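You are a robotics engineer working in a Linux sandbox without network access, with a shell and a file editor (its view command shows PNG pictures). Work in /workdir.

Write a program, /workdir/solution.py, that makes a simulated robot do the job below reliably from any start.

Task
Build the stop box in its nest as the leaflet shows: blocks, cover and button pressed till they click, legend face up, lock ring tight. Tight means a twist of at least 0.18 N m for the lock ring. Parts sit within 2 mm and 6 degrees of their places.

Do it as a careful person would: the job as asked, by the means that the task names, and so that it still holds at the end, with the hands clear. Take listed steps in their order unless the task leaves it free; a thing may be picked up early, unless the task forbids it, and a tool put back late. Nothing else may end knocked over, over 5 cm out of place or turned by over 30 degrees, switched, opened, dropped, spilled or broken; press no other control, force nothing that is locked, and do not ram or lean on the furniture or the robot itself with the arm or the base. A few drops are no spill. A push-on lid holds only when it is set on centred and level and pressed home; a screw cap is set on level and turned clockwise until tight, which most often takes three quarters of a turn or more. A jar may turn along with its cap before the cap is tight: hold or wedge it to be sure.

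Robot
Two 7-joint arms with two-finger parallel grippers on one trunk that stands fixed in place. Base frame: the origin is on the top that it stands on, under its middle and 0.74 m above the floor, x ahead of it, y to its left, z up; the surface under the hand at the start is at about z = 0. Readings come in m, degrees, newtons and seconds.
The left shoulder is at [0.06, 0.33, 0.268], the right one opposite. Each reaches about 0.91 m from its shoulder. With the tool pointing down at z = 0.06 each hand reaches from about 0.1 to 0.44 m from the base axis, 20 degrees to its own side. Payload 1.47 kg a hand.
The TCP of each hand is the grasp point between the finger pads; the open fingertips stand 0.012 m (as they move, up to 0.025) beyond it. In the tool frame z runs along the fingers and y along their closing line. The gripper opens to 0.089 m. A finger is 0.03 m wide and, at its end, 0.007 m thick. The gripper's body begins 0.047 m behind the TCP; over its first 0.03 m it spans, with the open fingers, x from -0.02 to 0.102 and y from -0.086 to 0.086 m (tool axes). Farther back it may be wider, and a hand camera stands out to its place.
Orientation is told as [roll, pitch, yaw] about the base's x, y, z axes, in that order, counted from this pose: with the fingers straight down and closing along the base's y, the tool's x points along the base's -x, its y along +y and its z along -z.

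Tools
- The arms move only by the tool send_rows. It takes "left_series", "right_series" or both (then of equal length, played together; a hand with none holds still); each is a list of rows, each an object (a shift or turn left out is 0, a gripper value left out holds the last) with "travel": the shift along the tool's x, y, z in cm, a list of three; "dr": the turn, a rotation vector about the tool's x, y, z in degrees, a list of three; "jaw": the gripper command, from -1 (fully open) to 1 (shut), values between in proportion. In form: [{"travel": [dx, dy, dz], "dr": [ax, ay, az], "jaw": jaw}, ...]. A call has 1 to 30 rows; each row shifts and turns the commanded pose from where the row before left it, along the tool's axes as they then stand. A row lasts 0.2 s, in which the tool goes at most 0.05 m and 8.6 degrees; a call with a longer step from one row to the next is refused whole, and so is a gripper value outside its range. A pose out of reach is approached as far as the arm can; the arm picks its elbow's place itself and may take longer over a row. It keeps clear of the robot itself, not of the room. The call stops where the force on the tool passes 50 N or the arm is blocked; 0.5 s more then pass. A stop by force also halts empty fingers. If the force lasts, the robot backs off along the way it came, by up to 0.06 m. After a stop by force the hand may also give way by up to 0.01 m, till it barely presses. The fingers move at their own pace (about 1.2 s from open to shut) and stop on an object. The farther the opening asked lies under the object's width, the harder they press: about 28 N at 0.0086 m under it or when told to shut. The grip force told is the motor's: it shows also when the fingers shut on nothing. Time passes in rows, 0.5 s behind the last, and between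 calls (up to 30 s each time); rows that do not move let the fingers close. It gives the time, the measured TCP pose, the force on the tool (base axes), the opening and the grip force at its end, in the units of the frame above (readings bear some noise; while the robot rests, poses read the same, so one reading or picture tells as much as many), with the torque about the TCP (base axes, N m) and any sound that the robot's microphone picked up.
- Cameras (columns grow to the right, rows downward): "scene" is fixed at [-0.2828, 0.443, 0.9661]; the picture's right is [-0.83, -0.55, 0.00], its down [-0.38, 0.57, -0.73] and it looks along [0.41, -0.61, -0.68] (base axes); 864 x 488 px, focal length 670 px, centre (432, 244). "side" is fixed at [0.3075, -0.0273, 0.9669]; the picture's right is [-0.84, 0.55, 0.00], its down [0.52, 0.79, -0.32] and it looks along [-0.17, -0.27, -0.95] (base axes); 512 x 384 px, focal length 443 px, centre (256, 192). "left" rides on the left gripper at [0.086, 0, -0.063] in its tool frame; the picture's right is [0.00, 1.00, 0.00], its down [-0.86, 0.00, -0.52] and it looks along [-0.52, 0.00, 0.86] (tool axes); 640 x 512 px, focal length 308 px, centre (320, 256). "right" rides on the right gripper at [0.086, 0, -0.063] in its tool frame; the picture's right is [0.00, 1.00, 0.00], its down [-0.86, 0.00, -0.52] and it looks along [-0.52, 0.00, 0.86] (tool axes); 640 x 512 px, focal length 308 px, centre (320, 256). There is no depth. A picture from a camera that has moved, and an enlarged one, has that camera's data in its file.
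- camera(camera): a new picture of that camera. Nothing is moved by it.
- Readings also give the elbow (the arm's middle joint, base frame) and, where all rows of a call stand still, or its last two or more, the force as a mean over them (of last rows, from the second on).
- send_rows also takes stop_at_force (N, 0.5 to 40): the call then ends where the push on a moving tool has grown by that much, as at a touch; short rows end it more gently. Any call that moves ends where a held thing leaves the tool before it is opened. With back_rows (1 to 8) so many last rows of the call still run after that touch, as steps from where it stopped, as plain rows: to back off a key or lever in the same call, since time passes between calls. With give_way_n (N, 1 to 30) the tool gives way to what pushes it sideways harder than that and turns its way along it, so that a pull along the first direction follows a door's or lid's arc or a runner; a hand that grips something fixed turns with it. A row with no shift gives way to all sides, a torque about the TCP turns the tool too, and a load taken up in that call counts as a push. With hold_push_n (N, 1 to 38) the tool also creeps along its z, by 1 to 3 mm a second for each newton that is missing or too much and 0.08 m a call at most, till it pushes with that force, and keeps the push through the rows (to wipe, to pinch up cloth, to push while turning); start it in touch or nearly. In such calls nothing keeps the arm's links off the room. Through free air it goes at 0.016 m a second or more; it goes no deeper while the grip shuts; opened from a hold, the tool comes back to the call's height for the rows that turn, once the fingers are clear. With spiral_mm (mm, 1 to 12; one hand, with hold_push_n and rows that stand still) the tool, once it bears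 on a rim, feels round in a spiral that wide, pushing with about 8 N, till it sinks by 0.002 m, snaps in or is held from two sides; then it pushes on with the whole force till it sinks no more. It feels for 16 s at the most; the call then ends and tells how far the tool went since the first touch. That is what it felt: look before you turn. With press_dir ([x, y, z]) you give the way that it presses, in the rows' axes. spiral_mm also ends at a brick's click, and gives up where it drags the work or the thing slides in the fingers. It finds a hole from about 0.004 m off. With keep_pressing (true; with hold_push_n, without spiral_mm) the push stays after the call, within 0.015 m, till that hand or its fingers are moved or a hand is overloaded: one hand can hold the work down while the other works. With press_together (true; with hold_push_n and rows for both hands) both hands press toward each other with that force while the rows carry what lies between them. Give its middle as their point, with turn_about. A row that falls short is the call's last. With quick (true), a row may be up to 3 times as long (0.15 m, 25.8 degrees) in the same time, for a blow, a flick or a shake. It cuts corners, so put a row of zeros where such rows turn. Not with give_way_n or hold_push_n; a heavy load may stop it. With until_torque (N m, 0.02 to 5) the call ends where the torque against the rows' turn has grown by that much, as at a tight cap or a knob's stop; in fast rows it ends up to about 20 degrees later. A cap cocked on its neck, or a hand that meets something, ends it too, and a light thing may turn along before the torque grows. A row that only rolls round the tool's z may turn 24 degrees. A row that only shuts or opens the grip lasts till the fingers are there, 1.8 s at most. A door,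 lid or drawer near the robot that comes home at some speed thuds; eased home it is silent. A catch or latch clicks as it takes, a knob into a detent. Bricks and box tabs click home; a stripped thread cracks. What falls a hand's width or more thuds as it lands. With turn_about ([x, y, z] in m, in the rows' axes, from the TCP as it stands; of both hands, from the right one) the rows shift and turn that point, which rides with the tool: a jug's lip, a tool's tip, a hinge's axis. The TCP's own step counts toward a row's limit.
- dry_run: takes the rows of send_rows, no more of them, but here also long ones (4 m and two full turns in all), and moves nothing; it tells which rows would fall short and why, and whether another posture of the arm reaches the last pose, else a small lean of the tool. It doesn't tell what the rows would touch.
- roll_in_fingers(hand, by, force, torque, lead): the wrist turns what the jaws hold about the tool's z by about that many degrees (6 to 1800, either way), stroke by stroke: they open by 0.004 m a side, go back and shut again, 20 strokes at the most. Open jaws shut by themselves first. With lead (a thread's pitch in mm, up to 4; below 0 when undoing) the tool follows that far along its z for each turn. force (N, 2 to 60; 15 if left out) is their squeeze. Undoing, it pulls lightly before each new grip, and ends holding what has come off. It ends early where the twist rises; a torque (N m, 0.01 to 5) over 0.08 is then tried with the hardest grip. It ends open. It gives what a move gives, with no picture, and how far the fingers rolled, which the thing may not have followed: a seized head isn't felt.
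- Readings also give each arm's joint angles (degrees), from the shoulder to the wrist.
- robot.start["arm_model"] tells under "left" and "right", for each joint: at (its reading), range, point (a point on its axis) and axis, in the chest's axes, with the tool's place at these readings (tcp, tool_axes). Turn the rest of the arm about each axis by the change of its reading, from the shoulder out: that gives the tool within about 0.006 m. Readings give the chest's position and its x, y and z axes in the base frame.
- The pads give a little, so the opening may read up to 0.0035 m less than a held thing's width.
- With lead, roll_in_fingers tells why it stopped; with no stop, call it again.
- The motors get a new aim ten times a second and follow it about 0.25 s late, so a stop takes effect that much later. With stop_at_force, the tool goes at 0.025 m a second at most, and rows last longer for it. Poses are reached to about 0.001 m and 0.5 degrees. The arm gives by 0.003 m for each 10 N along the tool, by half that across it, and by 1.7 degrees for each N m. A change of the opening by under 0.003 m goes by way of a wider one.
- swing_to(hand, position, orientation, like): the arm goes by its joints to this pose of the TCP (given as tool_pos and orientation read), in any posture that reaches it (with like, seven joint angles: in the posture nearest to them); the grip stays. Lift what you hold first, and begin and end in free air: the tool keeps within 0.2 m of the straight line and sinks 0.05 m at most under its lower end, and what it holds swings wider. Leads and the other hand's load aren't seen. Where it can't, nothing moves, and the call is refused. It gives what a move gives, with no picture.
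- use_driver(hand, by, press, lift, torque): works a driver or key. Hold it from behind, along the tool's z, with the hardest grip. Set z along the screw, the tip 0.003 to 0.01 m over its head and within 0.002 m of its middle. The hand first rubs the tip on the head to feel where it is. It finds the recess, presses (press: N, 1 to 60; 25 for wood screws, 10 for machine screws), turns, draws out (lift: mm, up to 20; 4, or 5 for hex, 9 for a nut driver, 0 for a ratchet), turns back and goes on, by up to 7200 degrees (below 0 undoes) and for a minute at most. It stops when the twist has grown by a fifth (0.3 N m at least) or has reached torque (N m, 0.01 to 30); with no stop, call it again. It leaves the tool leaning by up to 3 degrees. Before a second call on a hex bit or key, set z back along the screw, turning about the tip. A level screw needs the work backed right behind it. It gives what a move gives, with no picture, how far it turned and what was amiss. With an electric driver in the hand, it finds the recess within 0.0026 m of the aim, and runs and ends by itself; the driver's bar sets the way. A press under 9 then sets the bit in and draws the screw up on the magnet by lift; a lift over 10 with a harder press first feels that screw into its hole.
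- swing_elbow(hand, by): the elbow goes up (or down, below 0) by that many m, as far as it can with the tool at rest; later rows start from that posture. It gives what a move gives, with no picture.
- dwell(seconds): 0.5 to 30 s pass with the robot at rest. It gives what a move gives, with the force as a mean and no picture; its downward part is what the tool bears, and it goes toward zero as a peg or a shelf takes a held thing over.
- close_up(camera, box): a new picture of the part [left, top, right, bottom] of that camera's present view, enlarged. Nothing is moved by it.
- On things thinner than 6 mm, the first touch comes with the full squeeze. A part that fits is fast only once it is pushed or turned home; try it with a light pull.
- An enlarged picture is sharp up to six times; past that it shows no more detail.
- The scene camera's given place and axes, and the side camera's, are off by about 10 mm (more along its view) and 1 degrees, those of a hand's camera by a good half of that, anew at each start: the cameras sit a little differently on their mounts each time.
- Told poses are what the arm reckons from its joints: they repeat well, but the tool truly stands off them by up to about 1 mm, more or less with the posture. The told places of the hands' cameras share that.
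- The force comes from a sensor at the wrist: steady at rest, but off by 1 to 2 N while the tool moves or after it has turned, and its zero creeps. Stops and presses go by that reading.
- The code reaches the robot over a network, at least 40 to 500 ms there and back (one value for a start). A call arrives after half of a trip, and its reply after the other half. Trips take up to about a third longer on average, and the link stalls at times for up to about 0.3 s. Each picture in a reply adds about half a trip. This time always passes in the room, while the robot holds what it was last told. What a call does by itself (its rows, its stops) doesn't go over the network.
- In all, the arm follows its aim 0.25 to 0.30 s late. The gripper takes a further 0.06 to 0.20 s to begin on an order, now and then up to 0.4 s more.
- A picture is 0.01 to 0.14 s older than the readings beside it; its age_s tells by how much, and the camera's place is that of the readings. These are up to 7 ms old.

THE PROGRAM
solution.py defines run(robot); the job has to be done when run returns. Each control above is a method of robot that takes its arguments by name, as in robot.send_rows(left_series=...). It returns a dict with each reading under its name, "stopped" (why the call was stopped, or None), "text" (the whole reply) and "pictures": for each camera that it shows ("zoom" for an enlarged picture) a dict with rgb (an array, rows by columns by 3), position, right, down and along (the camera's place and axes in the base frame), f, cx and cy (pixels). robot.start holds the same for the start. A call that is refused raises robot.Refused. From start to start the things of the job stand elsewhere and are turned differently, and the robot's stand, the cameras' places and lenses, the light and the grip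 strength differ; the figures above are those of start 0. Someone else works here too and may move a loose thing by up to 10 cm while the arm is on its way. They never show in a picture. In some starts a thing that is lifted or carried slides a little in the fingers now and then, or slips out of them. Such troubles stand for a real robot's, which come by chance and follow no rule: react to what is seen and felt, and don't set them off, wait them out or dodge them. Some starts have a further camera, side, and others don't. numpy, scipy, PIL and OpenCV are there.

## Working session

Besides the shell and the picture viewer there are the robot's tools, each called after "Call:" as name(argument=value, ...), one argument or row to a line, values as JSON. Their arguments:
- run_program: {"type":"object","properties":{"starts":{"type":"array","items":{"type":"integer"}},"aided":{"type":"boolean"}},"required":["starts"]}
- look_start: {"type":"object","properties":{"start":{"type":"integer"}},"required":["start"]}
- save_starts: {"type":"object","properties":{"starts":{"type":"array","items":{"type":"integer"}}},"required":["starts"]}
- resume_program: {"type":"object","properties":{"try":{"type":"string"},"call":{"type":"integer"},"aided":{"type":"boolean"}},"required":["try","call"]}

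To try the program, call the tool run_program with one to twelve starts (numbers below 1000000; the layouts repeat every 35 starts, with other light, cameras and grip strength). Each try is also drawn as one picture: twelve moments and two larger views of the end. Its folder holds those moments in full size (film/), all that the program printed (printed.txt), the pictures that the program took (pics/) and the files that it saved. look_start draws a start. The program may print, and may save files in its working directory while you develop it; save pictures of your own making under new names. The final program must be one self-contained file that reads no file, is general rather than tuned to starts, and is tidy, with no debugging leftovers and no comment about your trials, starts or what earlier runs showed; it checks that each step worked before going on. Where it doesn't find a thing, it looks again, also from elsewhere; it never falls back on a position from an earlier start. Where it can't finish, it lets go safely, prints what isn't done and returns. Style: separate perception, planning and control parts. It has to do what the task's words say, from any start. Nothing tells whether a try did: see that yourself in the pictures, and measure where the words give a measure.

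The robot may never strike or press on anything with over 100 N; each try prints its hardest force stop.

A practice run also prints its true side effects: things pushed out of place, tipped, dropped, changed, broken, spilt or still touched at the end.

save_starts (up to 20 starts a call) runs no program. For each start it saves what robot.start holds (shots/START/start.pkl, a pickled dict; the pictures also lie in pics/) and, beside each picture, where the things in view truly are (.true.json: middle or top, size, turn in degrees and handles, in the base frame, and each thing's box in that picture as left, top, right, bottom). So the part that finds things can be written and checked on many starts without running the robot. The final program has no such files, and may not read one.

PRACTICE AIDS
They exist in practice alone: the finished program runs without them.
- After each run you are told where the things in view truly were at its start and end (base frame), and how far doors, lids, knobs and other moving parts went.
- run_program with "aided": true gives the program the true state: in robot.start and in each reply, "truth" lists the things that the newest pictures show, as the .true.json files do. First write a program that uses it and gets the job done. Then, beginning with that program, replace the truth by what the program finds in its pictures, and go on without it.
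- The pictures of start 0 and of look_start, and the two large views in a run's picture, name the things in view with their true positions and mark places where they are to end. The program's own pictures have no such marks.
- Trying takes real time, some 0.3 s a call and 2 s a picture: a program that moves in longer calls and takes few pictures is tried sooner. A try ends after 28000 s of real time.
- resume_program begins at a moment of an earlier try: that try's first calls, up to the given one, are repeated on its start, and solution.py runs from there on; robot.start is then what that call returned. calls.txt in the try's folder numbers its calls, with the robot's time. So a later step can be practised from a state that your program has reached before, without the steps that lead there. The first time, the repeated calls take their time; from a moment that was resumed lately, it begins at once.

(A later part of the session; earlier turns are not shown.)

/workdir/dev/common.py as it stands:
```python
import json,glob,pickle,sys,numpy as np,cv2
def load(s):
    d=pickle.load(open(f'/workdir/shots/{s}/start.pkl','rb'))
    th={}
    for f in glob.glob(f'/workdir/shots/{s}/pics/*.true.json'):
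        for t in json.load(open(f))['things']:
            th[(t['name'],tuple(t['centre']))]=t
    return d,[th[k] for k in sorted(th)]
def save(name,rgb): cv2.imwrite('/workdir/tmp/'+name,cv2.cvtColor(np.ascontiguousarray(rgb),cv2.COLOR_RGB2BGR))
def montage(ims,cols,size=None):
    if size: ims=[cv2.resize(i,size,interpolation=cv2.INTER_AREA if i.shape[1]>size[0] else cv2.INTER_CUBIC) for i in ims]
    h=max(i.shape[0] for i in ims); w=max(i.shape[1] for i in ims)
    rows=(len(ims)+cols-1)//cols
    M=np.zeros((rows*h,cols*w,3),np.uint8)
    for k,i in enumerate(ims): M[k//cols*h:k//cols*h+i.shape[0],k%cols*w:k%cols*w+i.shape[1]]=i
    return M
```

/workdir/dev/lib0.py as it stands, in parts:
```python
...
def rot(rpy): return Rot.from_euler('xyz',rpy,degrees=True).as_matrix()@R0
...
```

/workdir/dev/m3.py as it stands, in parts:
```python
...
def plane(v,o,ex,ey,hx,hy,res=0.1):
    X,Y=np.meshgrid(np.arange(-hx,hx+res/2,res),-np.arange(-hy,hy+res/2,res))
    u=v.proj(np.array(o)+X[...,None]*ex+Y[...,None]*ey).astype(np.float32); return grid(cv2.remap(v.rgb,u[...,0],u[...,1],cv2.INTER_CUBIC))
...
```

View /workdir/tmp/o.png

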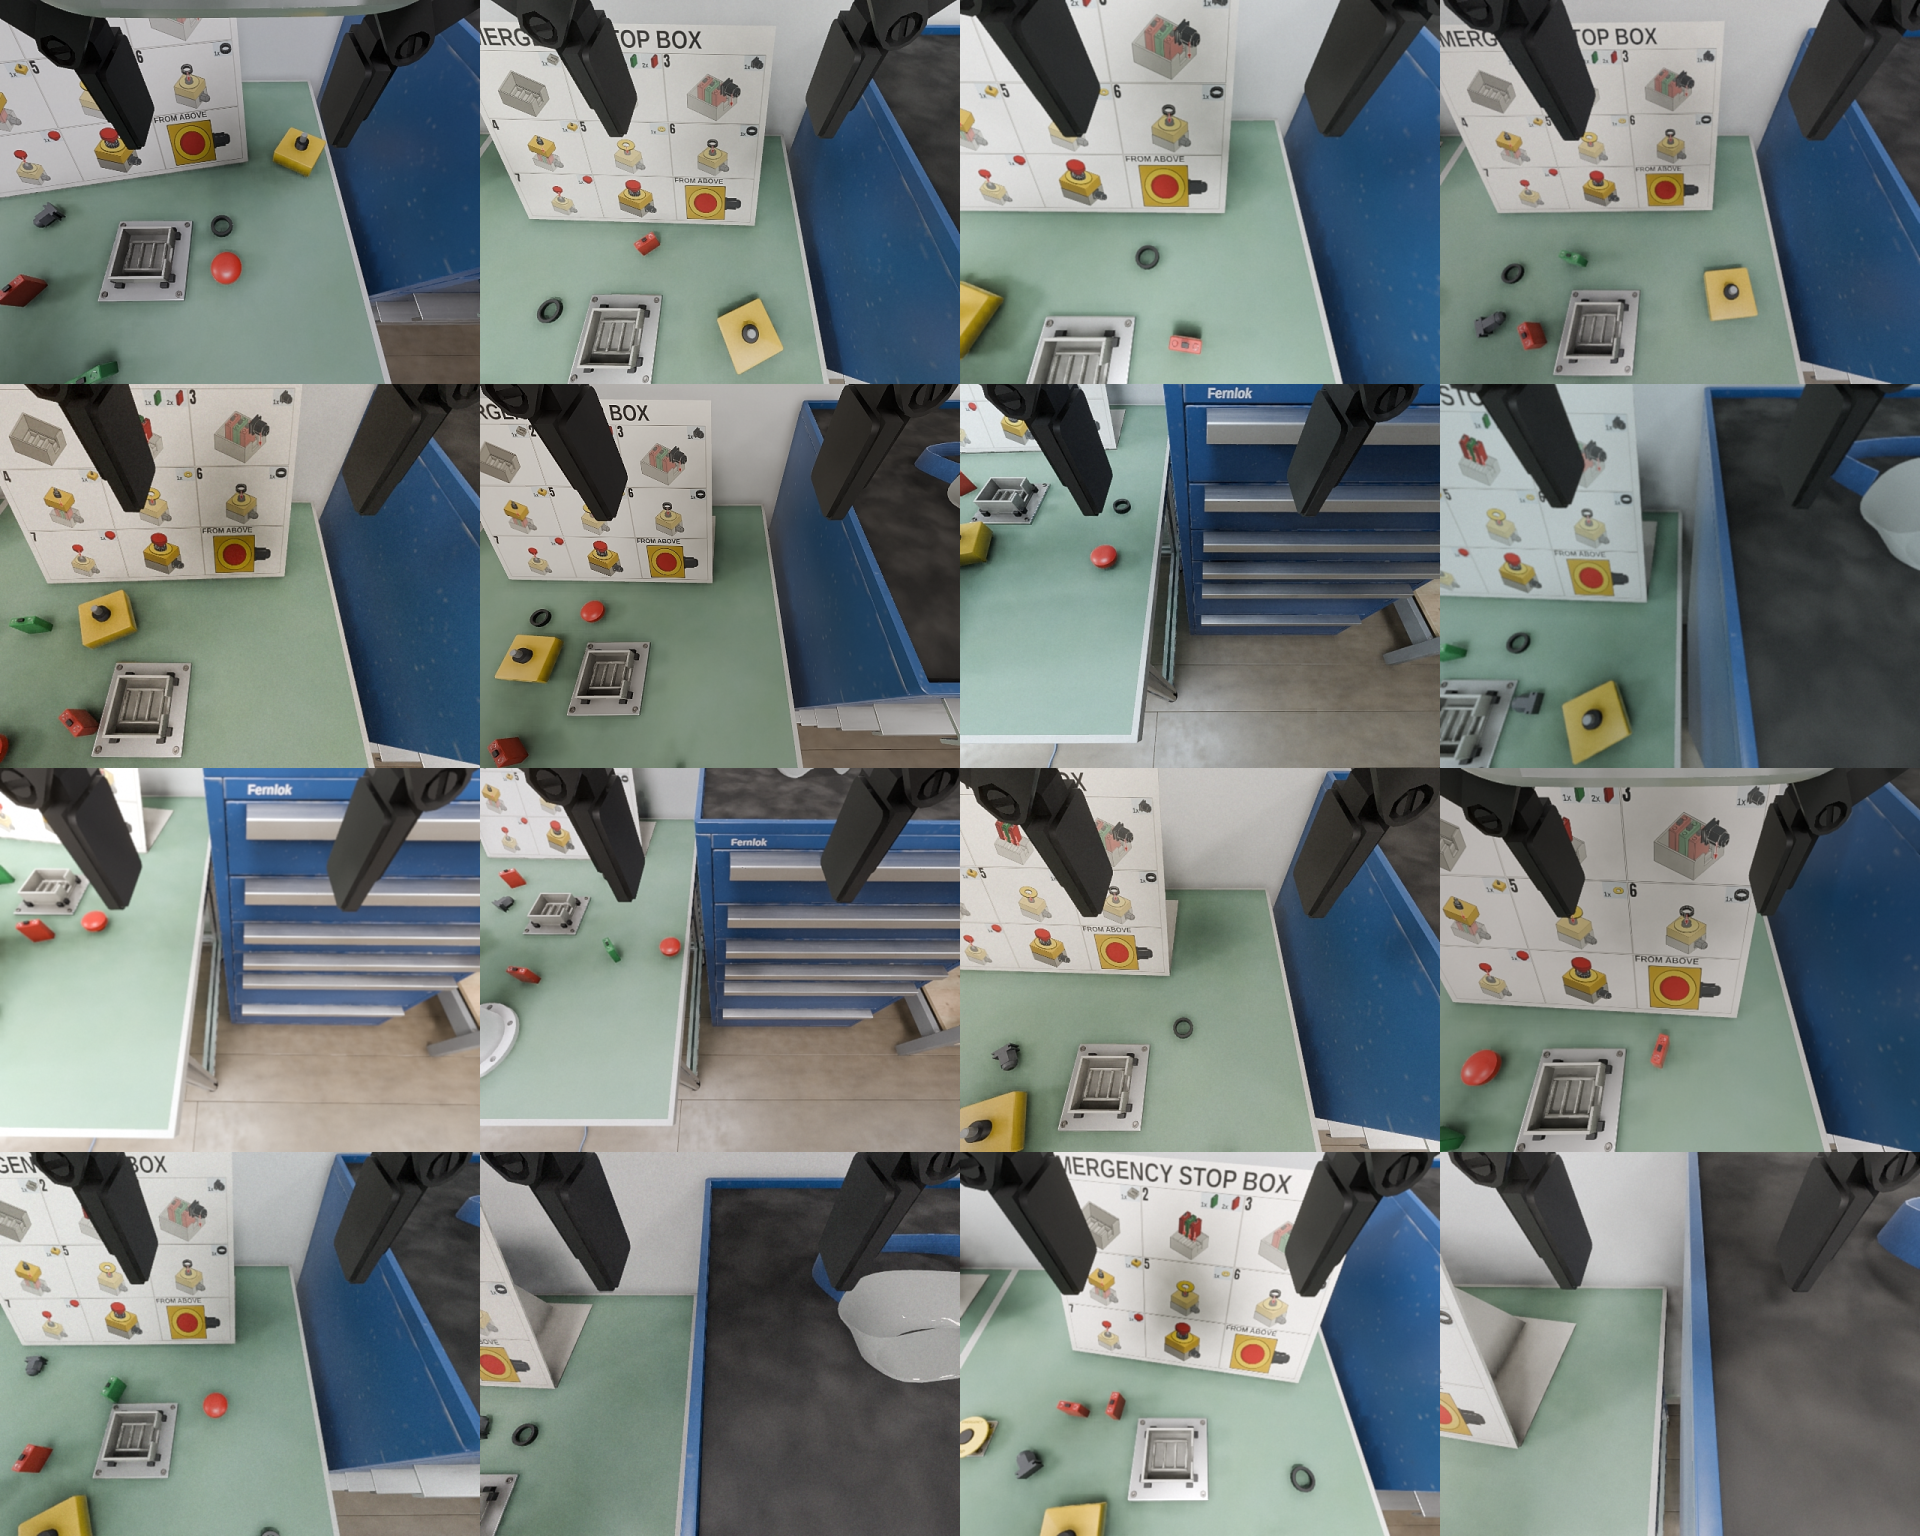

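```bash
cd /workdir/dev; cat > mnt2.py <<'E'
from common import *; from lib0 import rot
import re
from scipy.spatial.transform import Rotation as Rot
np.set_printoptions(precision=2,suppress=True)
mv=[]
for l in open('/workdir/runs/005_start0/printed.txt'):
    m=re.match(r'move right .* -> \[(.*?)\] \[(.*?)\]',l)
    if m: mv.append((np.array(m[1].split(),float),rot(np.array(m[2].split(','),float)),m[2]))
a=np.radians(31.16); Rm=np.column_stack([[0,1,0],[-np.cos(a),0,-np.sin(a)],[-np.sin(a),0,np.cos(a)]])
for f in sorted(glob.glob('/workdir/runs/005_start0/*.pkl')):
    p=pickle.load(open(f,'rb')); A=np.column_stack([p['right'],p['down'],p['along']])
    c=[(np.linalg.norm(R.T@(p['position']-q)-[.086,0,-.063]),-i) for i,(q,R,_) in enumerate(mv)]
    i=-min(c)[1]; q,R,o=mv[i]
    print(f[-12:],o,R.T@(p['position']-q)*1000,np.degrees(Rot.from_matrix(R.T@A@Rm.T).as_rotvec()), 'world', (p['position']-q-R@[.086,0,-.063])*1000)
E
python3 mnt2.py
```

```text
t0/base0.pkl -0.1, 0.3, 0.0 [ 85.73  -0.41 -62.85] [-0.02 -0.05 -0.11] world [ 0.27 -0.41 -0.15]
t0/base1.pkl -0.4, -0.1, 59.8 [ 86.12  -0.99 -63.25] [ 0.01  0.04 -0.09] world [ 0.8  -0.6   0.25]
t0/base2.pkl 0.1, -0.1, 119.9 [ 86.86  -0.29 -63.25] [ 0.02  0.03 -0.07] world [ 0.68 -0.61  0.25]
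t0/base3.pkl 0.0, 0.2, 180.0 [ 86.52   0.6  -63.2 ] [-0.03  0.07 -0.03] world [ 0.52 -0.6   0.2 ]
t0/base4.pkl -0.3, 0.3, -119.9 [ 86.02   0.23 -63.05] [-0.09 -0.   -0.07] world [ 0.21 -0.1   0.05]
t0/base5.pkl 0.0, -0.3, 179.6 [ 86.67   0.09 -63.05] [-0.08  0.1  -0.11] world [ 0.67 -0.1   0.05]
t0/base6.pkl 0.0, -30.0, 89.9 [ 86.34  -0.49 -63.25] [ 0.01  0.13 -0.08] world [ 0.48 -0.42  0.04]
t0/base7.pkl -0.3, 25.0, 89.7 [ 86.37  -1.   -62.66] [ 0.04  0.05 -0.06] world [ 1.   -0.48 -0.14]
t0/base8.pkl -0.2, 25.0, -0.2 [ 85.77  -0.5  -63.5 ] [ 0.07 -0.04 -0.02] world [ 0.42 -0.5   0.36]
/button0.pkl 0.1, -25.2, -160.1 [ 86.51   0.3  -63.03] [-0.13  0.08 -0.05] world [ 0.55 -0.12 -0.19]
/button1.pkl 0.0, -10.2, -160.0 [ 86.62   0.74 -63.34] [-0.07  0.15 -0.05] world [ 0.88 -0.46  0.22]
0/cover0.pkl -0.2, -0.2, 154.5 [ 86.6   -0.08 -63.1 ] [ 0.09 -0.   -0.07] world [ 0.57 -0.18  0.1 ]
0/cover1.pkl 2.0, -28.3, 153.9 [ 86.8    0.13 -63.58] [ 0.01  0.03 -0.03] world [ 0.83 -0.53  0.14]
0/cover2.pkl 0.3, 0.3, 110.8 [ 86.54  -0.19 -63.15] [ 0.07  0.08 -0.02] world [ 0.37 -0.43  0.15]
0/cover3.pkl 0.0, -0.4, 64.6 [ 86.53  -0.78 -63.01] [ 0.06  0.02 -0.07] world [ 0.48 -0.82  0.  ]
0/gland0.pkl -0.1, -0.4, -156.6 [ 86.54   0.59 -63.31] [-0.05  0.04 -0.04] world [ 0.73 -0.33  0.3 ]
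0/gland1.pkl 0.4, 0.0, 112.7 [ 86.7   -0.04 -62.9 ] [0.05 0.09 0.  ] world [ 0.31 -0.63 -0.1 ]
0/gland2.pkl 0.0, 0.4, 70.1 [ 86.25  -0.33 -63.1 ] [ 0.08  0.02 -0.03] world [ 0.22 -0.35  0.1 ]
0/gland3.pkl 0.1, -25.1, 113.1 [ 86.6    0.01 -63.32] [ 0.04  0.15 -0.01] world [ 0.26 -0.63  0.03]
0/gland4.pkl 0.0, 20.0, 113.1 [ 87.09  -0.38 -63.01] [ 0.15 -0.05  0.01] world [ 0.75 -0.79  0.39]
0/gland5.pkl 0.2, -25.3, -156.8 [ 85.95   0.55 -63.52] [-0.06  0.11 -0.06] world [ 0.38 -0.44  0.5 ]
0/green0.pkl -0.2, 0.1, 71.3 [ 86.47  -0.53 -63.15] [ 0.05  0.01 -0.06] world [ 0.35 -0.61  0.15]
0/green1.pkl 0.2, -0.2, 160.9 [ 86.81   0.35 -63.1 ] [-0.05  0.07  0.  ] world [ 0.66 -0.6   0.1 ]
0/green2.pkl 0.0, 0.0, -159.9 [ 86.73   0.43 -63.2 ] [ 0.01  0.06 -0.03] world [ 0.84 -0.15  0.2 ]
0/green3.pkl 0.2, -30.0, 71.2 [ 86.62  -0.49 -63.29] [ 0.    0.04 -0.07] world [ 0.24 -0.81 -0.06]
/legend0.pkl 0.0, -0.1, 90.2 [ 86.89  -1.1  -63.15] [ 0.04  0.03 -0.03] world [ 1.1  -0.89  0.15]
/legend1.pkl 0.1, 0.0, -179.8 [ 87.     0.31 -62.9 ] [-0.01  0.06 -0.06] world [ 1.   -0.31 -0.1 ]
/legend2.pkl 0.1, -30.0, 109.7 [ 86.29  -0.42 -63.56] [-0.06  0.15 -0.09] world [ 0.57 -0.36  0.34]
t0/ring0.pkl -0.2, -0.3, 179.9 [ 86.47   0.33 -62.96] [-0.07  0.03 -0.06] world [ 0.47 -0.33 -0.05]
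t0/ring1.pkl 0.2, 0.2, 89.8 [ 86.92  -0.68 -63.  ] [-0.01  0.01 -0.02] world [ 0.68 -0.92  0.  ]
```

```bash
cd /workdir/src; cat > 00_head.py <<'E'
"""Builds the emergency stop box in its nest.

Lengths are in mm and angles in degrees; only the class Arm speaks the robot's units.
A pose is a 4 x 4 matrix, in the base frame unless its name says otherwise.
"""
from dataclasses import dataclass

import cv2
import numpy as np
from scipy import ndimage
from scipy.optimize import least_squares
from scipy.spatial import ConvexHull
from scipy.spatial.transform import Rotation


# ======================================================================================
# Geometry
# ======================================================================================

def shift(x=0.0, y=0.0, z=0.0):
    pose = np.eye(4)
    pose[:3, 3] = x, y, z
    return pose


def turn(x=0.0, y=0.0, z=0.0):
    """The turn given by a rotation vector."""
    pose = np.eye(4)
    pose[:3, :3] = cv2.Rodrigues(np.radians([x, y, z]))[0]
    return pose


def motion(vector):
    """A shift followed by a turn, from six numbers."""
    return shift(*vector[:3]) @ turn(*vector[3:6])


def inverse(pose):
    back = np.eye(4)
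    back[:3, :3] = pose[:3, :3].T
    back[:3, 3] = -pose[:3, :3].T @ pose[:3, 3]
    return back


def moved(pose, points):
    return np.asarray(points, float) @ pose[:3, :3].T + pose[:3, 3]


def turn_between(first, second):
    """The rotation vector from one pose to another, in the axes of the first."""
    return Rotation.from_matrix(first[:3, :3].T @ second[:3, :3]).as_rotvec(degrees=True)


def angle_between(first, second):
    return np.linalg.norm(turn_between(first, second))


def distance(first, second):
    return np.linalg.norm(first[:3, 3] - second[:3, 3])


def blend(first, second, share):
    between = first @ turn(*turn_between(first, second) * share)
    between[:3, 3] += (second[:3, 3] - first[:3, 3]) * share
    return between


def heading(pose):
    return np.degrees(np.arctan2(pose[1, 0], pose[0, 0]))


def lean(pose):
    """How far a pose's z axis is from straight up."""
    return np.degrees(np.arccos(np.clip(pose[2, 2], -1, 1)))


def wrap(angle, period=360):
    return (angle + period / 2) % period - period / 2


def box(xs, ys, zs, chamfer=0.0):
    """The corners of a box, given by its two limits along each axis."""
    corners = np.array([(x, y, z) for x in xs for y in ys for z in zs], float)
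    if not chamfer:
        return corners
    inward = np.sign(corners.mean(0) - corners) * chamfer
    return np.vstack([corners + inward * (1 - axis) for axis in np.eye(3)])


def lathe(*profile, sides=48):
    """The corners of a body round the z axis, from (radius, height) pairs."""
    angles = np.linspace(0, 2 * np.pi, sides, endpoint=False)
    return np.array([(r * np.cos(a), r * np.sin(a), z) for r, z in profile for a in angles])


POINT_DOWN = turn(y=180)

E
cat > 10_shapes.py <<'E'
# ======================================================================================
# Shapes of the parts and of the hand
# ======================================================================================

class Solid:
    """A union of convex pieces that tells which of its edges an eye sees.

    Blank pieces hide edges but have none of their own. Marks are further edges, each a closed or
    open line of points with the direction that it faces.
    """

    def __init__(self, pieces, blanks=(), marks=(), creases=False, spacing=1.5):
        self.pieces = list(pieces) + list(blanks)
        self.corners = np.vstack(self.pieces)
        self.middle = (self.corners.min(0) + self.corners.max(0)) / 2
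        self.radius = np.linalg.norm(self.corners - self.middle, axis=1).max()
        hulls = [ConvexHull(piece) for piece in self.pieces]
        self.planes = [np.unique(hull.equations.round(6), axis=0) for hull in hulls]
        lines = [line for hull in hulls[:len(pieces)] for line in self._hull_edges(hull, creases)]
        for points, facing in marks:
            points = np.asarray(points, float)
            lines += [(a, b, facing, facing, True) for a, b in zip(points, points[1:])]
        samples = []
        for a, b, left, right, sharp in lines:
            length = np.linalg.norm(b - a)
            count = int(round(length / spacing + 0.2))
            samples += [np.r_[a + (b - a) * (i + 0.5) / count, (b - a) / length, left, right, sharp]
                        for i in range(count)]
        self.samples = np.array(samples).reshape(-1, 13)

    @staticmethod
    def _hull_edges(hull, creases):
        for face, neighbours in enumerate(hull.neighbors):
            for other in neighbours[neighbours > face]:
                left, right = hull.equations[[face, other], :3]
                if left @ right < 0.9999:
                    a, b = hull.points[np.intersect1d(hull.simplices[face], hull.simplices[other])]
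                    yield a, b, left, right, creases and left @ right < 0.6

    def crossed(self, points, eye):
        """For each line of sight: whether the solid lies before the point, and whether behind it."""
        before, behind = np.zeros((2, len(points)), bool)
        for planes in self.planes:
            height = points @ planes[:, :3].T + planes[:, 3] + 0.05
            slope = (eye - points) @ planes[:, :3].T + 1e-12
            reach = -height / slope
            enter = np.where(slope < 0, reach, -np.inf).max(1)
            leave = np.where(slope > 0, reach, np.inf).min(1)
            before |= (enter < leave) & (leave > 0)
            behind |= (enter < leave) & (leave <= 0)
        return before, behind

    def edges(self, eye):
        """Points on the visible edges, their directions, their outward normals, which are outline."""
        points, along, left, right = (self.samples[:, i:i + 3] for i in (0, 3, 6, 9))
        sight = eye - points
        sight /= np.linalg.norm(sight, axis=1, keepdims=True)
        faces = np.stack([(left * sight).sum(1), (right * sight).sum(1)])
        contour = faces.prod(0) < 0
        chosen = np.flatnonzero(contour | (faces.min(0) > 0.15) & (self.samples[:, 12] > 0))
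        before, behind = self.crossed(points[chosen], eye)
        chosen, behind = chosen[~before], behind[~before]
        return points[chosen], along[chosen], (left + right)[chosen], contour[chosen] & ~behind


UP = (0, 0, 1)


def circle(radius, height):
    points = lathe((radius, height))
    return np.vstack([points, points[:1]])


def along_x(points):
    return moved(turn(y=90), points)


def rim_marks():
    """The base's rim where it has no slot, outside and inside, each facing away from its wall."""
    marks = []
    for angle in (90, 180, 270):
        wall = turn(z=angle)
        marks.append((moved(wall, [(34, -31, 36), (34, 31, 36)]), moved(wall, (-1, 0, 0))))
        marks.append((moved(wall, [(31, -29, 36), (31, 29, 36)]), moved(wall, (1, 0, 0))))
    return marks


# Each part stands on z = 0 of its own frame. The base's frame lies on the table under its middle,
# with x toward the slot; the gland's lies under its groove, with x toward its nose.
BLOCK = Solid([box((-6, 6), (-17, 17), (0, 40), 0.8)], blanks=[box((-2.5, 2.5), (-4, 4), (39, 44))])
GLAND = Solid([box((-4.7, -1.7), (-13, 13), (0, 20.6)), box((1.7, 4.7), (-13, 13), (0, 20.6)),
               along_x(lathe((11.55, 4.7), (11.55, 20.7), sides=6) @ turn(z=30)[:3, :3]) + (0, 0, 10.3),
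               along_x(lathe((8.5, 20.7), (8.5, 25.7), (4.5, 28.7), sides=32)) + (0, 0, 10.3)],
              blanks=[box((-1.8, 1.8), (-9.7, 9.7), (0, 20.6))], creases=True)
COVER = Solid([box((-34, 34), (-34, 34), (6, 32), 1.0), lathe((11, 32), (11, 46), (10, 47), sides=32)],
              blanks=[lathe((5, 47), (5, 61), sides=12)])
LEGEND = Solid([lathe((28.4, 0), (29, 0.6), (29, 2.4), (28.4, 3), sides=72)])
RING = Solid([lathe((16.1, 0), (16.1, 10))], marks=[(circle(12.6, 10), UP)], creases=True)
BUTTON = Solid([lathe((20, 12), (20, 21), (15, 26), (8, 27.7), (2, 28), sides=64),
                lathe((10, 0), (10, 12), sides=32)])
NEST = Solid([box((-54, 54), (-54, 54), (0, 6), 1.0)], blanks=[box((-34, 34), (-34, 34), (6, 36))], spacing=4)
BASE = Solid([], blanks=[box((-34, 34), (-34, 34), (6, 35))], marks=rim_marks(), spacing=2)

FULL_GAP = 88.7
CAMERA_MOUNT = shift(86, 0, -63) @ turn(y=-31.16) @ turn(z=90)


def fingertip(gap):
    """How far the fingertips stand beyond the TCP: they swing on links of 55 mm."""
    return 11.0 - 42.04 + np.sqrt(55 ** 2 - (35.47 - (FULL_GAP - gap) / 2) ** 2)


def fingers(gap):
    """The two fingers in the tool's frame."""
    tip, inner = fingertip(gap), gap / 2
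    one = [box((-14.5, 14.5), (inner, inner + 6), (tip - 37, tip)),
           box((-16, 16), (inner + 5, inner + 12), (tip - 45, tip - 16)),
           box((-18, 18), (inner + 3, inner + 24), (tip - 80, tip - 38))]
    return Solid([], blanks=one + [piece * (1, -1, 1) for piece in one])

E
cat > 20_view.py <<'E'
# ======================================================================================
# Perception: pictures, and fitting shapes to their edges
# ======================================================================================

BRIGHTNESS = np.full((1, 3), 0.577, np.float32)
HUE = np.array([(1, -1, 0), (0.5, 0.5, -1), (0.12, 0.12, 0.12)], np.float32)


class View:
    """A picture from a hand's camera, with the pose of the tool and the gap of the fingers."""

    def __init__(self, picture, tool, gap, camera):
        self.rgb = np.asarray(picture["rgb"])
        self.smooth = cv2.GaussianBlur(self.rgb.astype(np.float32), (0, 0), 1.0)
        self.size = np.array(self.rgb.shape[1::-1])
        self.focal = picture["f"]
        self.centre = np.array([picture["cx"], picture["cy"]]) - 0.5
        self.tool, self.gap, self.camera = tool, gap, camera
        self.fingers = fingers(gap)

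    @property
    def pose(self):
        return self.tool @ self.camera.mount

    def pixels(self, in_camera):
        return self.centre + self.focal * in_camera[..., :2] / np.maximum(in_camera[..., 2:], 1.0)

    def project(self, points):
        return self.pixels(moved(inverse(self.pose), points))

    def on_level(self, pixels, height):
        """Where the lines of sight through pixels meet a level plane."""
        flat = (np.asarray(pixels, float) - self.centre) / self.focal
        rays = np.concatenate([flat, np.ones_like(flat[..., :1])], -1) @ self.pose[:3, :3].T
        return self.pose[:3, 3] + rays * (height - self.pose[2, 3]) / np.minimum(rays[..., 2:], -1e-6)

    def scale(self, point):
        """Pixels to a millimetre at a point."""
        return self.focal / max(moved(inverse(self.pose), point)[2], 1.0)

    def inside(self, pixels, margin=3):
        return ((pixels >= margin) & (pixels < self.size - margin)).all(-1)

    def edges(self, solid, pose, screens=()):
        """The edges of a solid that this view shows; screens are (solid, pose) pairs that hide."""
        eye = self.pose[:3, 3]
        points, along, outward, outline = solid.edges(moved(inverse(pose), eye))
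        world = moved(pose, points)
        pixels = self.project(world)
        seen = self.inside(pixels)
        for screen, place in [(self.fingers, self.tool), *screens]:
            back = inverse(place)
            seen &= ~screen.crossed(moved(back, world), moved(back, eye))[0]
        step = self.project(moved(pose, points + 0.1 * along)) - pixels
        normals = step[:, ::-1] * (1, -1) / (np.linalg.norm(step, axis=1, keepdims=True) + 1e-9)
        away = self.project(moved(pose, points + 0.1 * outward)) - pixels
        normals *= np.where((normals * away).sum(1) < 0, -1, 1)[:, None]
        return Edges(points[seen], pixels[seen], normals[seen], outline[seen], seen.mean() if len(seen) else 0)


@dataclass
class Edges:
    points: np.ndarray
    pixels: np.ndarray
    normals: np.ndarray
    outline: np.ndarray
    share_seen: float


def sample(image, pixels):
    flat = pixels.reshape(len(pixels), -1, 2).astype(np.float32)
    values = cv2.remap(image, flat[..., 0], flat[..., 1], cv2.INTER_LINEAR, borderMode=cv2.BORDER_REPLICATE)
    return values.reshape(pixels.shape[:-1] + image.shape[2:])


def edge_strengths(view, edges, offsets, channels):
    """The change of colour across each edge, at these offsets along its normal."""
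    steps = np.r_[offsets[0] - 1, offsets[0] - 0.5, offsets, offsets[-1] + 0.5, offsets[-1] + 1]
    across = edges.normals[:, None, None] * steps[:, None, None]
    beside = edges.normals[:, None, None, ::-1] * (1, -1) * np.array([-2.0, 0, 2])[:, None]
    profile = sample(view.smooth, edges.pixels[:, None, None] + across + beside).mean(2) @ channels.T
    return np.linalg.norm(profile[:, 4:] - profile[:, :-4], axis=2)


def find_edges(view, edges, reach, channels):
    """The offset of the clearest edge within reach pixels of each expected one, and whether there is one."""
    offsets = np.arange(-np.ceil(reach) - 1, np.ceil(reach) + 1.1, 0.5)
    strength = edge_strengths(view, edges, offsets, channels)
    peak = (strength[:, 1:-1] >= strength[:, :-2]) & (strength[:, 1:-1] >= strength[:, 2:])
    best = (peak * strength[:, 1:-1] * np.exp(-(offsets[1:-1] / (reach + 1)) ** 2)).argmax(1)
    rows = np.arange(len(best))
    before, top, after = (strength[rows, best + i] for i in range(3))
    fraction = np.clip(0.5 * (before - after) / (before - 2 * top + after - 1e-9), -0.5, 0.5)
    return offsets[best + 1] + 0.5 * fraction, peak[rows, best] & (top > 4)


@dataclass
class Sight:
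    """A solid in a view; place gives its pose in the camera's frame from the unknowns of a fit."""
    view: View
    solid: Solid
    place: object
    channels: np.ndarray
    screens: tuple = ()


def fit_edges(sights, spread, reaches, start=None):
    """Finds the unknowns that lay the solids' edges on those of the pictures.

    spread is how far each unknown is expected from zero, reaches how far (mm) edges are sought in each
    round. Returns the unknowns and, for each sight, the share of its edges that were met.
    """
    spread = np.asarray(spread, float)
    unknowns = np.zeros(len(spread)) if start is None else np.array(start, float)

    def measure(sight, reach):
        pose = sight.view.pose @ sight.place(unknowns)
        edges = sight.view.edges(sight.solid, pose, sight.screens)
        if len(edges.points) < 8:
            return None
        scale = sight.view.scale(moved(pose, sight.solid.middle))
        offsets, found = find_edges(sight.view, edges, reach * scale, sight.channels)
        return sight, edges, offsets, found, scale

    def misses(values, targets, tolerance):
        soft = []
        for sight, edges, offsets, found, scale in targets:
            pixels = sight.view.pixels(moved(sight.place(values), edges.points))
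            miss = (((pixels - edges.pixels) * edges.normals).sum(1) - offsets)[found] / scale / tolerance
            soft.append(0.5 * np.sign(miss) * np.sqrt(np.log1p(miss ** 2)))
        return np.concatenate(soft + [values / spread])

    for reach in reaches:
        targets = [target for target in (measure(sight, reach) for sight in sights) if target]
        unknowns = least_squares(misses, unknowns, args=(targets, max(reach / 3, 0.15)), max_nfev=12).x
    shares = []
    for sight in sights:
        target = measure(sight, 0.6)
        shares.append(np.mean(target[3] & (np.abs(target[2]) < 0.35 * target[4] + 0.5)) if target else 0.0)
    return unknowns, shares

E
cd ../dev; cat > devlib.py <<'E'
import glob
from common import *
np.set_printoptions(precision=2,suppress=True,linewidth=170)
for _f in sorted(glob.glob('/workdir/src/[0-9]*.py')): exec(compile(open(_f).read(),_f,'exec'))
def pic_tool(p):
    T=np.eye(4); u,_,vt=np.linalg.svd(np.column_stack([p['right'],p['down'],p['along']])); T[:3,:3]=u@vt; T[:3,3]=np.array(p['position'])*1000
    return T@inverse(CAMERA_MOUNT)
def draw(v,items,flip=True):
    im=np.ascontiguousarray(v.rgb.copy())
    for solid,pose,*scr in items:
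        e=v.edges(solid,pose,*scr)
        for u,o in zip(e.pixels,e.outline): cv2.circle(im,tuple(np.round(u*16).astype(int)),14,(255,0,255) if o else (0,255,255),-1,cv2.LINE_AA,4)
    return im[::-1,::-1] if flip else im
E
cat > m6.py <<'E'
from devlib import *
import time
P=pickle.load(open('P1.pkl','rb'))
class Cam: mount=CAMERA_MOUNT@motion([P['m%d'%i] for i in range(6)])
def V(n,run='005_start0'):
    p=pickle.load(open(f'/workdir/runs/{run}/{n}.pkl','rb')); return View(p,pic_tool(p),88.7,Cam)
ims=[]
for n,solid,T,ch in [('gland0',GLAND,(176.5,-45.5,0,-157,-12),BRIGHTNESS),('gland1',GLAND,(176.5,-45.5,0,-157,-12),BRIGHTNESS),('gland2',GLAND,(176.5,-45.5,0,-157,-12),BRIGHTNESS),('green2',BLOCK,(384.5,-248,0,71,0),HUE),('ring0',RING,(346.5,-153,0,0,0),BRIGHTNESS),('button0',BUTTON,(166.5,-234,0,0,0),HUE),('button1',BUTTON,(166.5,-234,0,0,0),HUE),('cover0',COVER,(198,-572.5,0,65,0),HUE),('legend1',LEGEND,(308.5,-61,16,0,0),HUE)]:
    v=V(n); T0=shift(*T[:3])@turn(z=T[3])@shift(T[4]); t=time.time()
    x,sh=fit_edges([Sight(v,solid,lambda x:inverse(v.pose)@T0@motion([x[0],x[1],x[2],0,0,x[3]]),ch)],[3,3,3,5],[2,1.2,0.7,0.4])
    print(n,x,sh,round(time.time()-t,2))
    ims.append(draw(v,[(solid,T0@motion([x[0],x[1],x[2],0,0,x[3]]))])[30:480,70:570])
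save('o.png',montage(ims,3))
E
python3 m6.py
```

```text
gland0 [-1.53  0.68  0.68 -0.17] [np.float64(0.9170731707317074)] 0.04
gland1 [-0.88  1.96  0.72 -0.07] [np.float64(0.9894736842105263)] 0.03
gland2 [-0.57  1.44  1.28 -0.08] [np.float64(0.8896551724137931)] 0.04
green2 [ 0.33 -0.35 -0.6  -0.33] [np.float64(1.0)] 0.02
ring0 [-1.03  0.59 -1.33 -0.47] [np.float64(0.9375)] 0.03
button0 [ 0.1  -0.35  0.65 -0.66] [np.float64(0.675)] 0.04
button1 [ 1.05 -1.15  0.4   1.07] [np.float64(1.0)] 0.02
cover0 [-0.57  0.42  0.87  0.25] [np.float64(0.89198606271777)] 0.03
legend1 [1.3  0.5  0.57 0.1 ] [np.float64(1.0)] 0.02
```

View /workdir/tmp/o.png

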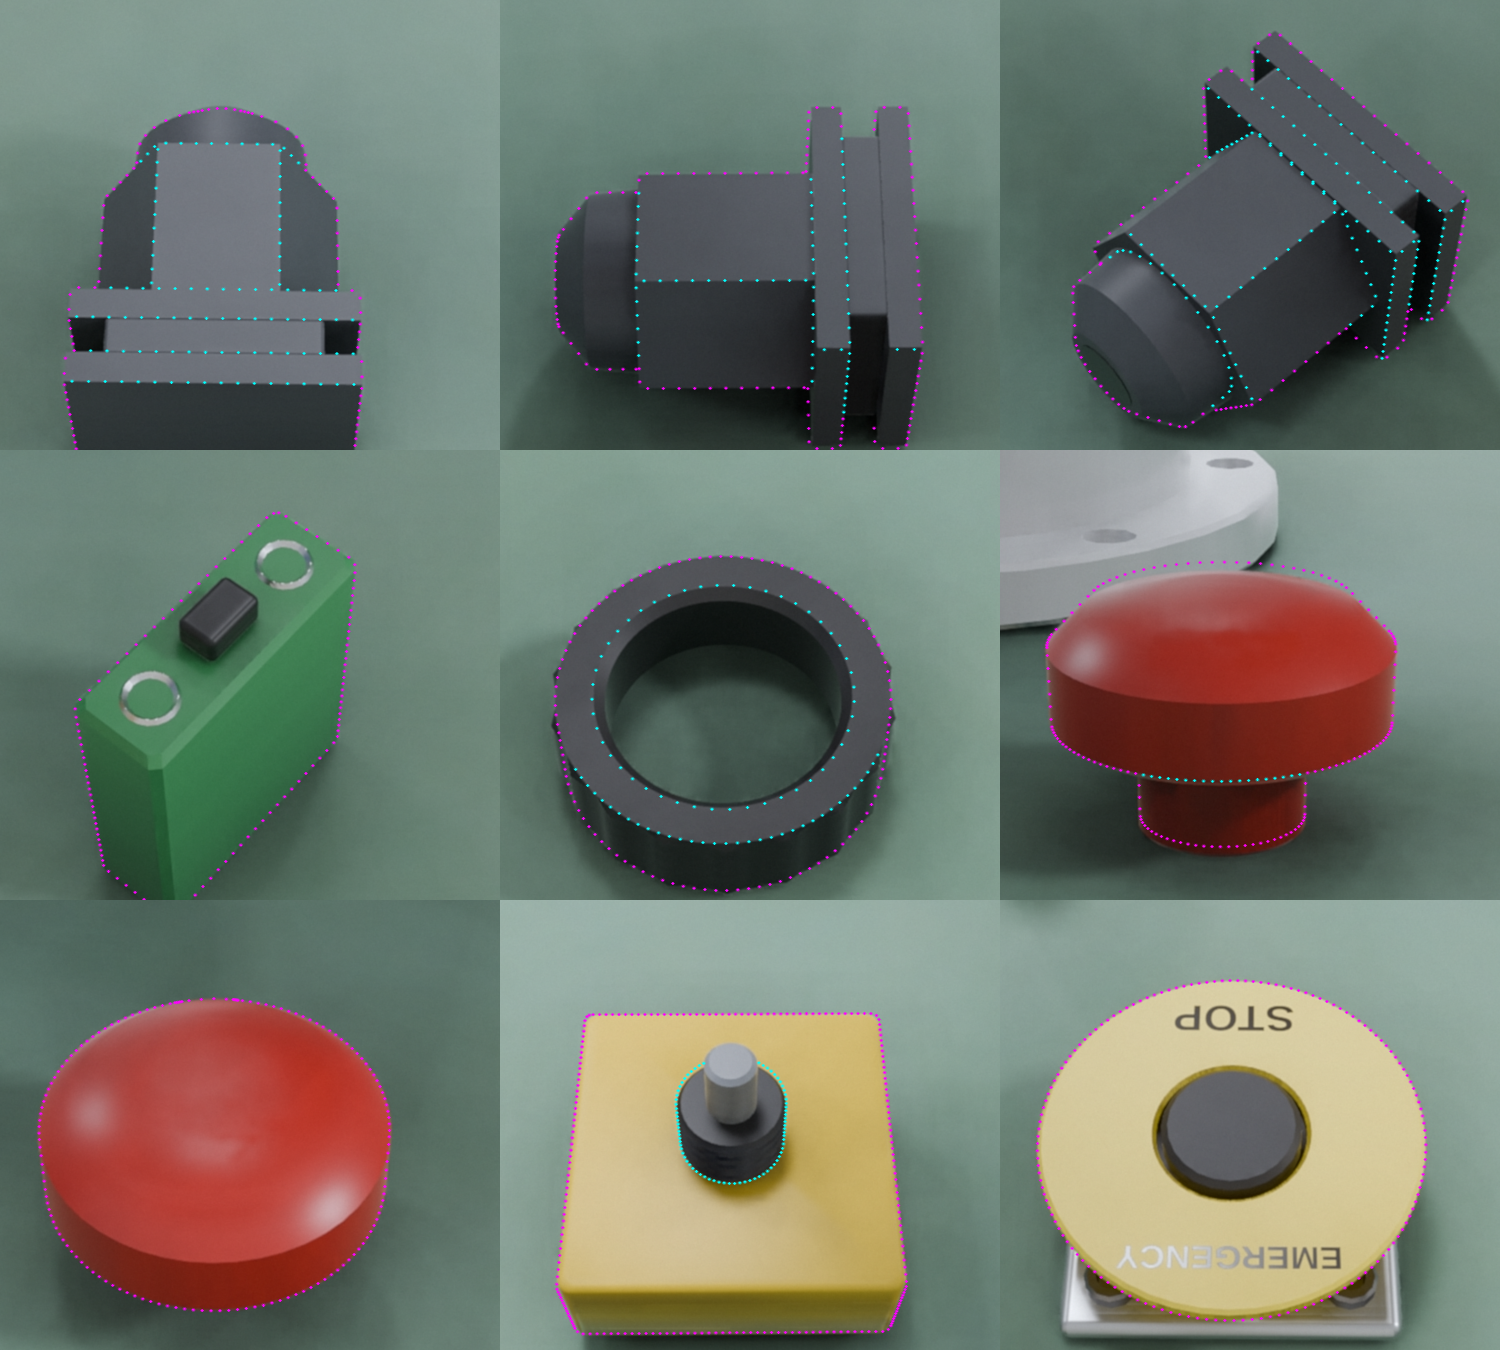

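```bash
cd /workdir/src; cat > 50_arm.py <<'E'
# ======================================================================================
# Control: one arm with its gripper and camera
# ======================================================================================

class Arm:
    """Speaks to the robot for one arm, and keeps track of the pose that it was last told."""

    def __init__(self, robot, side, readings):
        self.robot, self.side, self.readings = robot, side, readings
        self.mount = CAMERA_MOUNT
        self.aim = self.pose
        self.drifts = []

    def reading(self, name):
        return self.readings[f"{self.side}_{name}"]

    @property
    def pose(self):
        pose = shift(*np.multiply(self.reading("tool_pos"), 1000))
        pose[:3, :3] = Rotation.from_euler("xyz", self.reading("orientation"), degrees=True).as_matrix()
        return pose @ POINT_DOWN

    @property
    def gap(self):
        return self.reading("finger_gap") * 1000

    @property
    def force(self):
        return np.array(self.reading("contact_force"))

    def call(self, control, **arguments):
        reply = getattr(self.robot, control)(**arguments)
        self.readings.update(reply)
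        return reply

    def rows(self, poses, step=40.0, swing=8.0):
        """Rows that lead from the aim through these poses, each within a step and a swing."""
        rows, here = [], self.aim
        for goal in poses:
            count = int(np.ceil(max(distance(here, goal) / step, angle_between(here, goal) / swing, 1e-6)))
            start = here
            for i in range(count):
                there = blend(start, goal, (i + 1) / count)
                rows.append({"travel": (moved(inverse(here), there[:3, 3]) / 10).tolist(),
                             "dr": turn_between(here, there).tolist()})
                here = there
        return rows

    def send(self, rows, **options):
        return self.call("send_rows", **{f"{self.side}_series": rows}, **options)

    def follow(self, poses, step=40.0, swing=8.0, gap=None, **options):
        """Moves through poses and tells whether the last one was reached."""
        rows = self.rows(poses, step, swing)
        if gap is not None:
            rows[0]["jaw"] = self.jaw(gap)
        for first in range(0, len(rows), 30):
            reply = self.send(rows[first:first + 30], **options)
            if reply["stopped"]:
                break
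        reached = not reply["stopped"] and distance(self.pose, poses[-1]) < 2.5 \
            and angle_between(self.pose, poses[-1]) < 2
        self.aim = poses[-1] if reached else self.pose
        return reached

    @staticmethod
    def jaw(gap):
        return float(np.clip(1 - 2 * gap / FULL_GAP, -1, 1))

    def set_gap(self, gap):
        self.send([{"jaw": self.jaw(gap)}])

    def look(self, around=None, radius=0.0):
        """A picture from the hand's camera: its whole view, or enlarged round a point."""
        if around is None:
            picture = self.call("camera", camera=self.side)["pictures"][self.side]
        else:
            picture = self.call("close_up", camera=self.side, box=self.frame(around, radius))["pictures"]["zoom"]
        left, _, right = np.linalg.svd(np.column_stack([picture[axis] for axis in ("right", "down", "along")]))
        camera = shift(*np.multiply(picture["position"], 1000))
        camera[:3, :3] = left @ right
        tool = camera @ inverse(CAMERA_MOUNT)
        self.drifts.append(self.pose[:3, 3] - tool[:3, 3])
        tool[:3, 3] += np.median(self.drifts, axis=0)
        return View(picture, tool, self.gap, self)

    def frame(self, point, radius):
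        """The box of the camera's view that holds a ball."""
        told = self.robot.start["pictures"][self.side]
        size = np.array(told["rgb"].shape[1::-1])
        x, y, depth = moved(inverse(self.pose @ self.mount), point)
        depth = max(depth, 30.0)
        half = np.minimum(size / size[1] * told["f"] * radius / depth, size / 2)
        middle = np.clip((told["cx"] + told["f"] * x / depth, told["cy"] + told["f"] * y / depth), half, size - half)
        return [int(round(limit)) for limit in (*(middle - half), *(middle + half))]

E
cd ../dev; cat > build.sh <<'E'
#!/bin/bash
# build.sh [tail.py]
cd /workdir; cat src/[0-9]*.py $1 > solution.py; python3 -m py_compile solution.py
E
chmod +x build.sh
cat > exp_common.py <<'E'
import pickle
np.set_printoptions(precision=2,suppress=True,linewidth=170)
def down(x,y,z,yaw): return shift(x,y,z)@turn(z=yaw)@POINT_DOWN
def keep(v,name):
    pickle.dump(dict(rgb=v.rgb,f=v.focal,cx=v.centre[0]+.5,cy=v.centre[1]+.5,tool=v.tool,gap=v.gap),open(name+'.pkl','wb'))
def log(a,tag):
    r=a.readings; extra=[l for l in r['text'].split('\n') if not any(l.startswith(k) for k in('left_','right_','chest','t:','right joints','left joints'))]
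    print(tag,'t',r['t'],a.pose[:3,3],a.reading('orientation'),'err',a.pose[:3,3]-a.aim[:3,3],'F',a.force,'T',a.reading('torque'),'gap %.1f'%a.gap,a.reading('grip_force'),'J',a.reading('joint angles')[2::2],extra)
def setup(robot):
    rd=dict(robot.start); a=Arm(robot,'right',rd); l=Arm(robot,'left',rd)
    a.mount=CAMERA_MOUNT@motion([-2.07,2.88,1.41,-.57,-.09,-.12])
    return a,l
def see(a,solid,T0,ch,tag,radius=35,reaches=(3,2,1.2,.7,.4)):
    v=a.look(moved(T0,solid.middle),radius); keep(v,tag)
    f=lambda x:T0@motion([x[0],x[1],0,0,0,x[2]])
    x,sh=fit_edges([Sight(v,solid,lambda x:inverse(v.pose)@f(x),ch)],[3,3,5],reaches)
    print('see',tag,x,sh,'drift',a.drifts[-1]); return f(x)
def inhand(a,solid,G,ch,tag,radius=35):
    v=a.look(moved(a.pose@G,solid.middle),radius); keep(v,tag)
    c=moved(G,solid.middle); f=lambda x:shift(*c)@motion(x)@shift(*-c)@G
    x,sh=fit_edges([Sight(v,solid,lambda x:inverse(a.mount)@f(x),ch)],[2,1,2,1,3,1],[2,1.2,.7,.4])
    print('inhand',tag,x,sh); return f(x)
B=shift(283.84+.5,-366.21-.5,0)@turn(z=-90.16)
def up(a,z): T=a.aim.copy(); T[2,3]=z; return T
def at(T,z): T=T.copy(); T[2,3]=z; return T
def go(a,T,z=130,**k):
    a.follow([up(a,max(z,a.aim[2,3])),at(T,max(z,T[2,3])),T],**k); log(a,'go')
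E
cat > e1.py <<'E'
def run(robot):
    a,l=setup(robot)
    l.follow([up(l,340),down(400,250,340,0)])
    go(a,down(284,-366,130,90),250)
    r=a.call('camera',camera='right'); print(r['text'],list(r))
    base=see(a,BASE,B,BRIGHTNESS,'base',55,(1.5,1,.5))
    for name,P,pocket,off in [('red1',(422.5,-381,-62+180),-16.2,0),('green',(384.5,-248,71),0,-7),('red2',(219.5,-101,74),16.2,-7)]:
        T=shift(P[0],P[1],0)@turn(z=P[2])
        # tool in part frame, camera on the part's -x side ; part -x faces the slot
        g=shift(off,0,40-13+fingertip(34))@POINT_DOWN
        go(a,shift(z=55)@T@g,gap=60)
        T=see(a,BLOCK,T,HUE,name)
        a.follow([shift(z=20)@T@g,T@g],step=10); log(a,'at')
        a.set_gap(0); log(a,'shut')
        G=inverse(a.pose)@T
        a.follow([shift(z=50)@a.aim],step=15); log(a,'lift')
        G=inhand(a,BLOCK,G,HUE,name+'_held')
        goal=base@shift(pocket,0,9)@turn(z=180)
        go(a,shift(z=60)@goal@inverse(G))
        G=inhand(a,BLOCK,G,HUE,name+'_held2')
        a.follow([shift(z=25)@goal@inverse(G),shift(z=11)@goal@inverse(G)],step=10); log(a,'above'); 
        print('goal z',(goal@inverse(G))[:3,3])
        keep(a.look(moved(base,(0,0,25)),55),name+'_above')
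        a.follow([shift(z=-2)@goal@inverse(G)],step=2,stop_at_force=5); log(a,'touch')
        for f in (10,20,30):
            r=a.send([{}]*6,hold_push_n=f); a.aim=a.pose; log(a,'push%d'%f)
            if 'click' in r['text']: break
        a.set_gap(44); log(a,'open')
        a.follow([shift(z=50)@a.aim],step=15); log(a,'lift')
        see(a,BLOCK,goal,HUE,name+'_in',55)
    # gland
    T=shift(176.5,-45.5,0)@turn(z=-157)@shift(-13.2,1.3)
    g=shift(7,0,20.6-10+fingertip(26))@turn(z=180)@POINT_DOWN
    g=shift(20.5,0,3+fingertip(23))@POINT_DOWN
    go(a,shift(z=55)@T@g,gap=50)
    T=see(a,GLAND,T,BRIGHTNESS,'gland',30)
    a.follow([shift(z=20)@T@g,T@g],step=10); log(a,'at')
    a.set_gap(0); log(a,'shut')
    G=inverse(a.pose)@T
    a.follow([shift(z=50)@a.aim],step=15); log(a,'lift')
    G=inhand(a,GLAND,G,BRIGHTNESS,'gland_held',25)
    goal=base@shift(32.5,0,14.5)
    go(a,shift(z=60)@goal@inverse(G))
    G=inhand(a,GLAND,G,BRIGHTNESS,'gland_held2',25)
    a.follow([shift(z=35)@goal@inverse(G),shift(z=24)@goal@inverse(G)],step=10); log(a,'above'); 
    print('goal z',(goal@inverse(G))[:3,3])
    keep(a.look(moved(base,(20,0,35)),45),'gland_above')
    a.follow([shift(z=-2)@goal@inverse(G)],step=2,stop_at_force=5); log(a,'touch')
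    r=a.send([{}]*6,hold_push_n=10); a.aim=a.pose; log(a,'push')
    a.set_gap(32); log(a,'open')
    a.follow([shift(z=60)@a.aim],step=15); log(a,'lift')
    see(a,GLAND,goal,BRIGHTNESS,'gland_in',45)
E
cat exp_common.py e1.py > /tmp/t.py; ./build.sh /tmp/t.py
```

```text
(no output)
```

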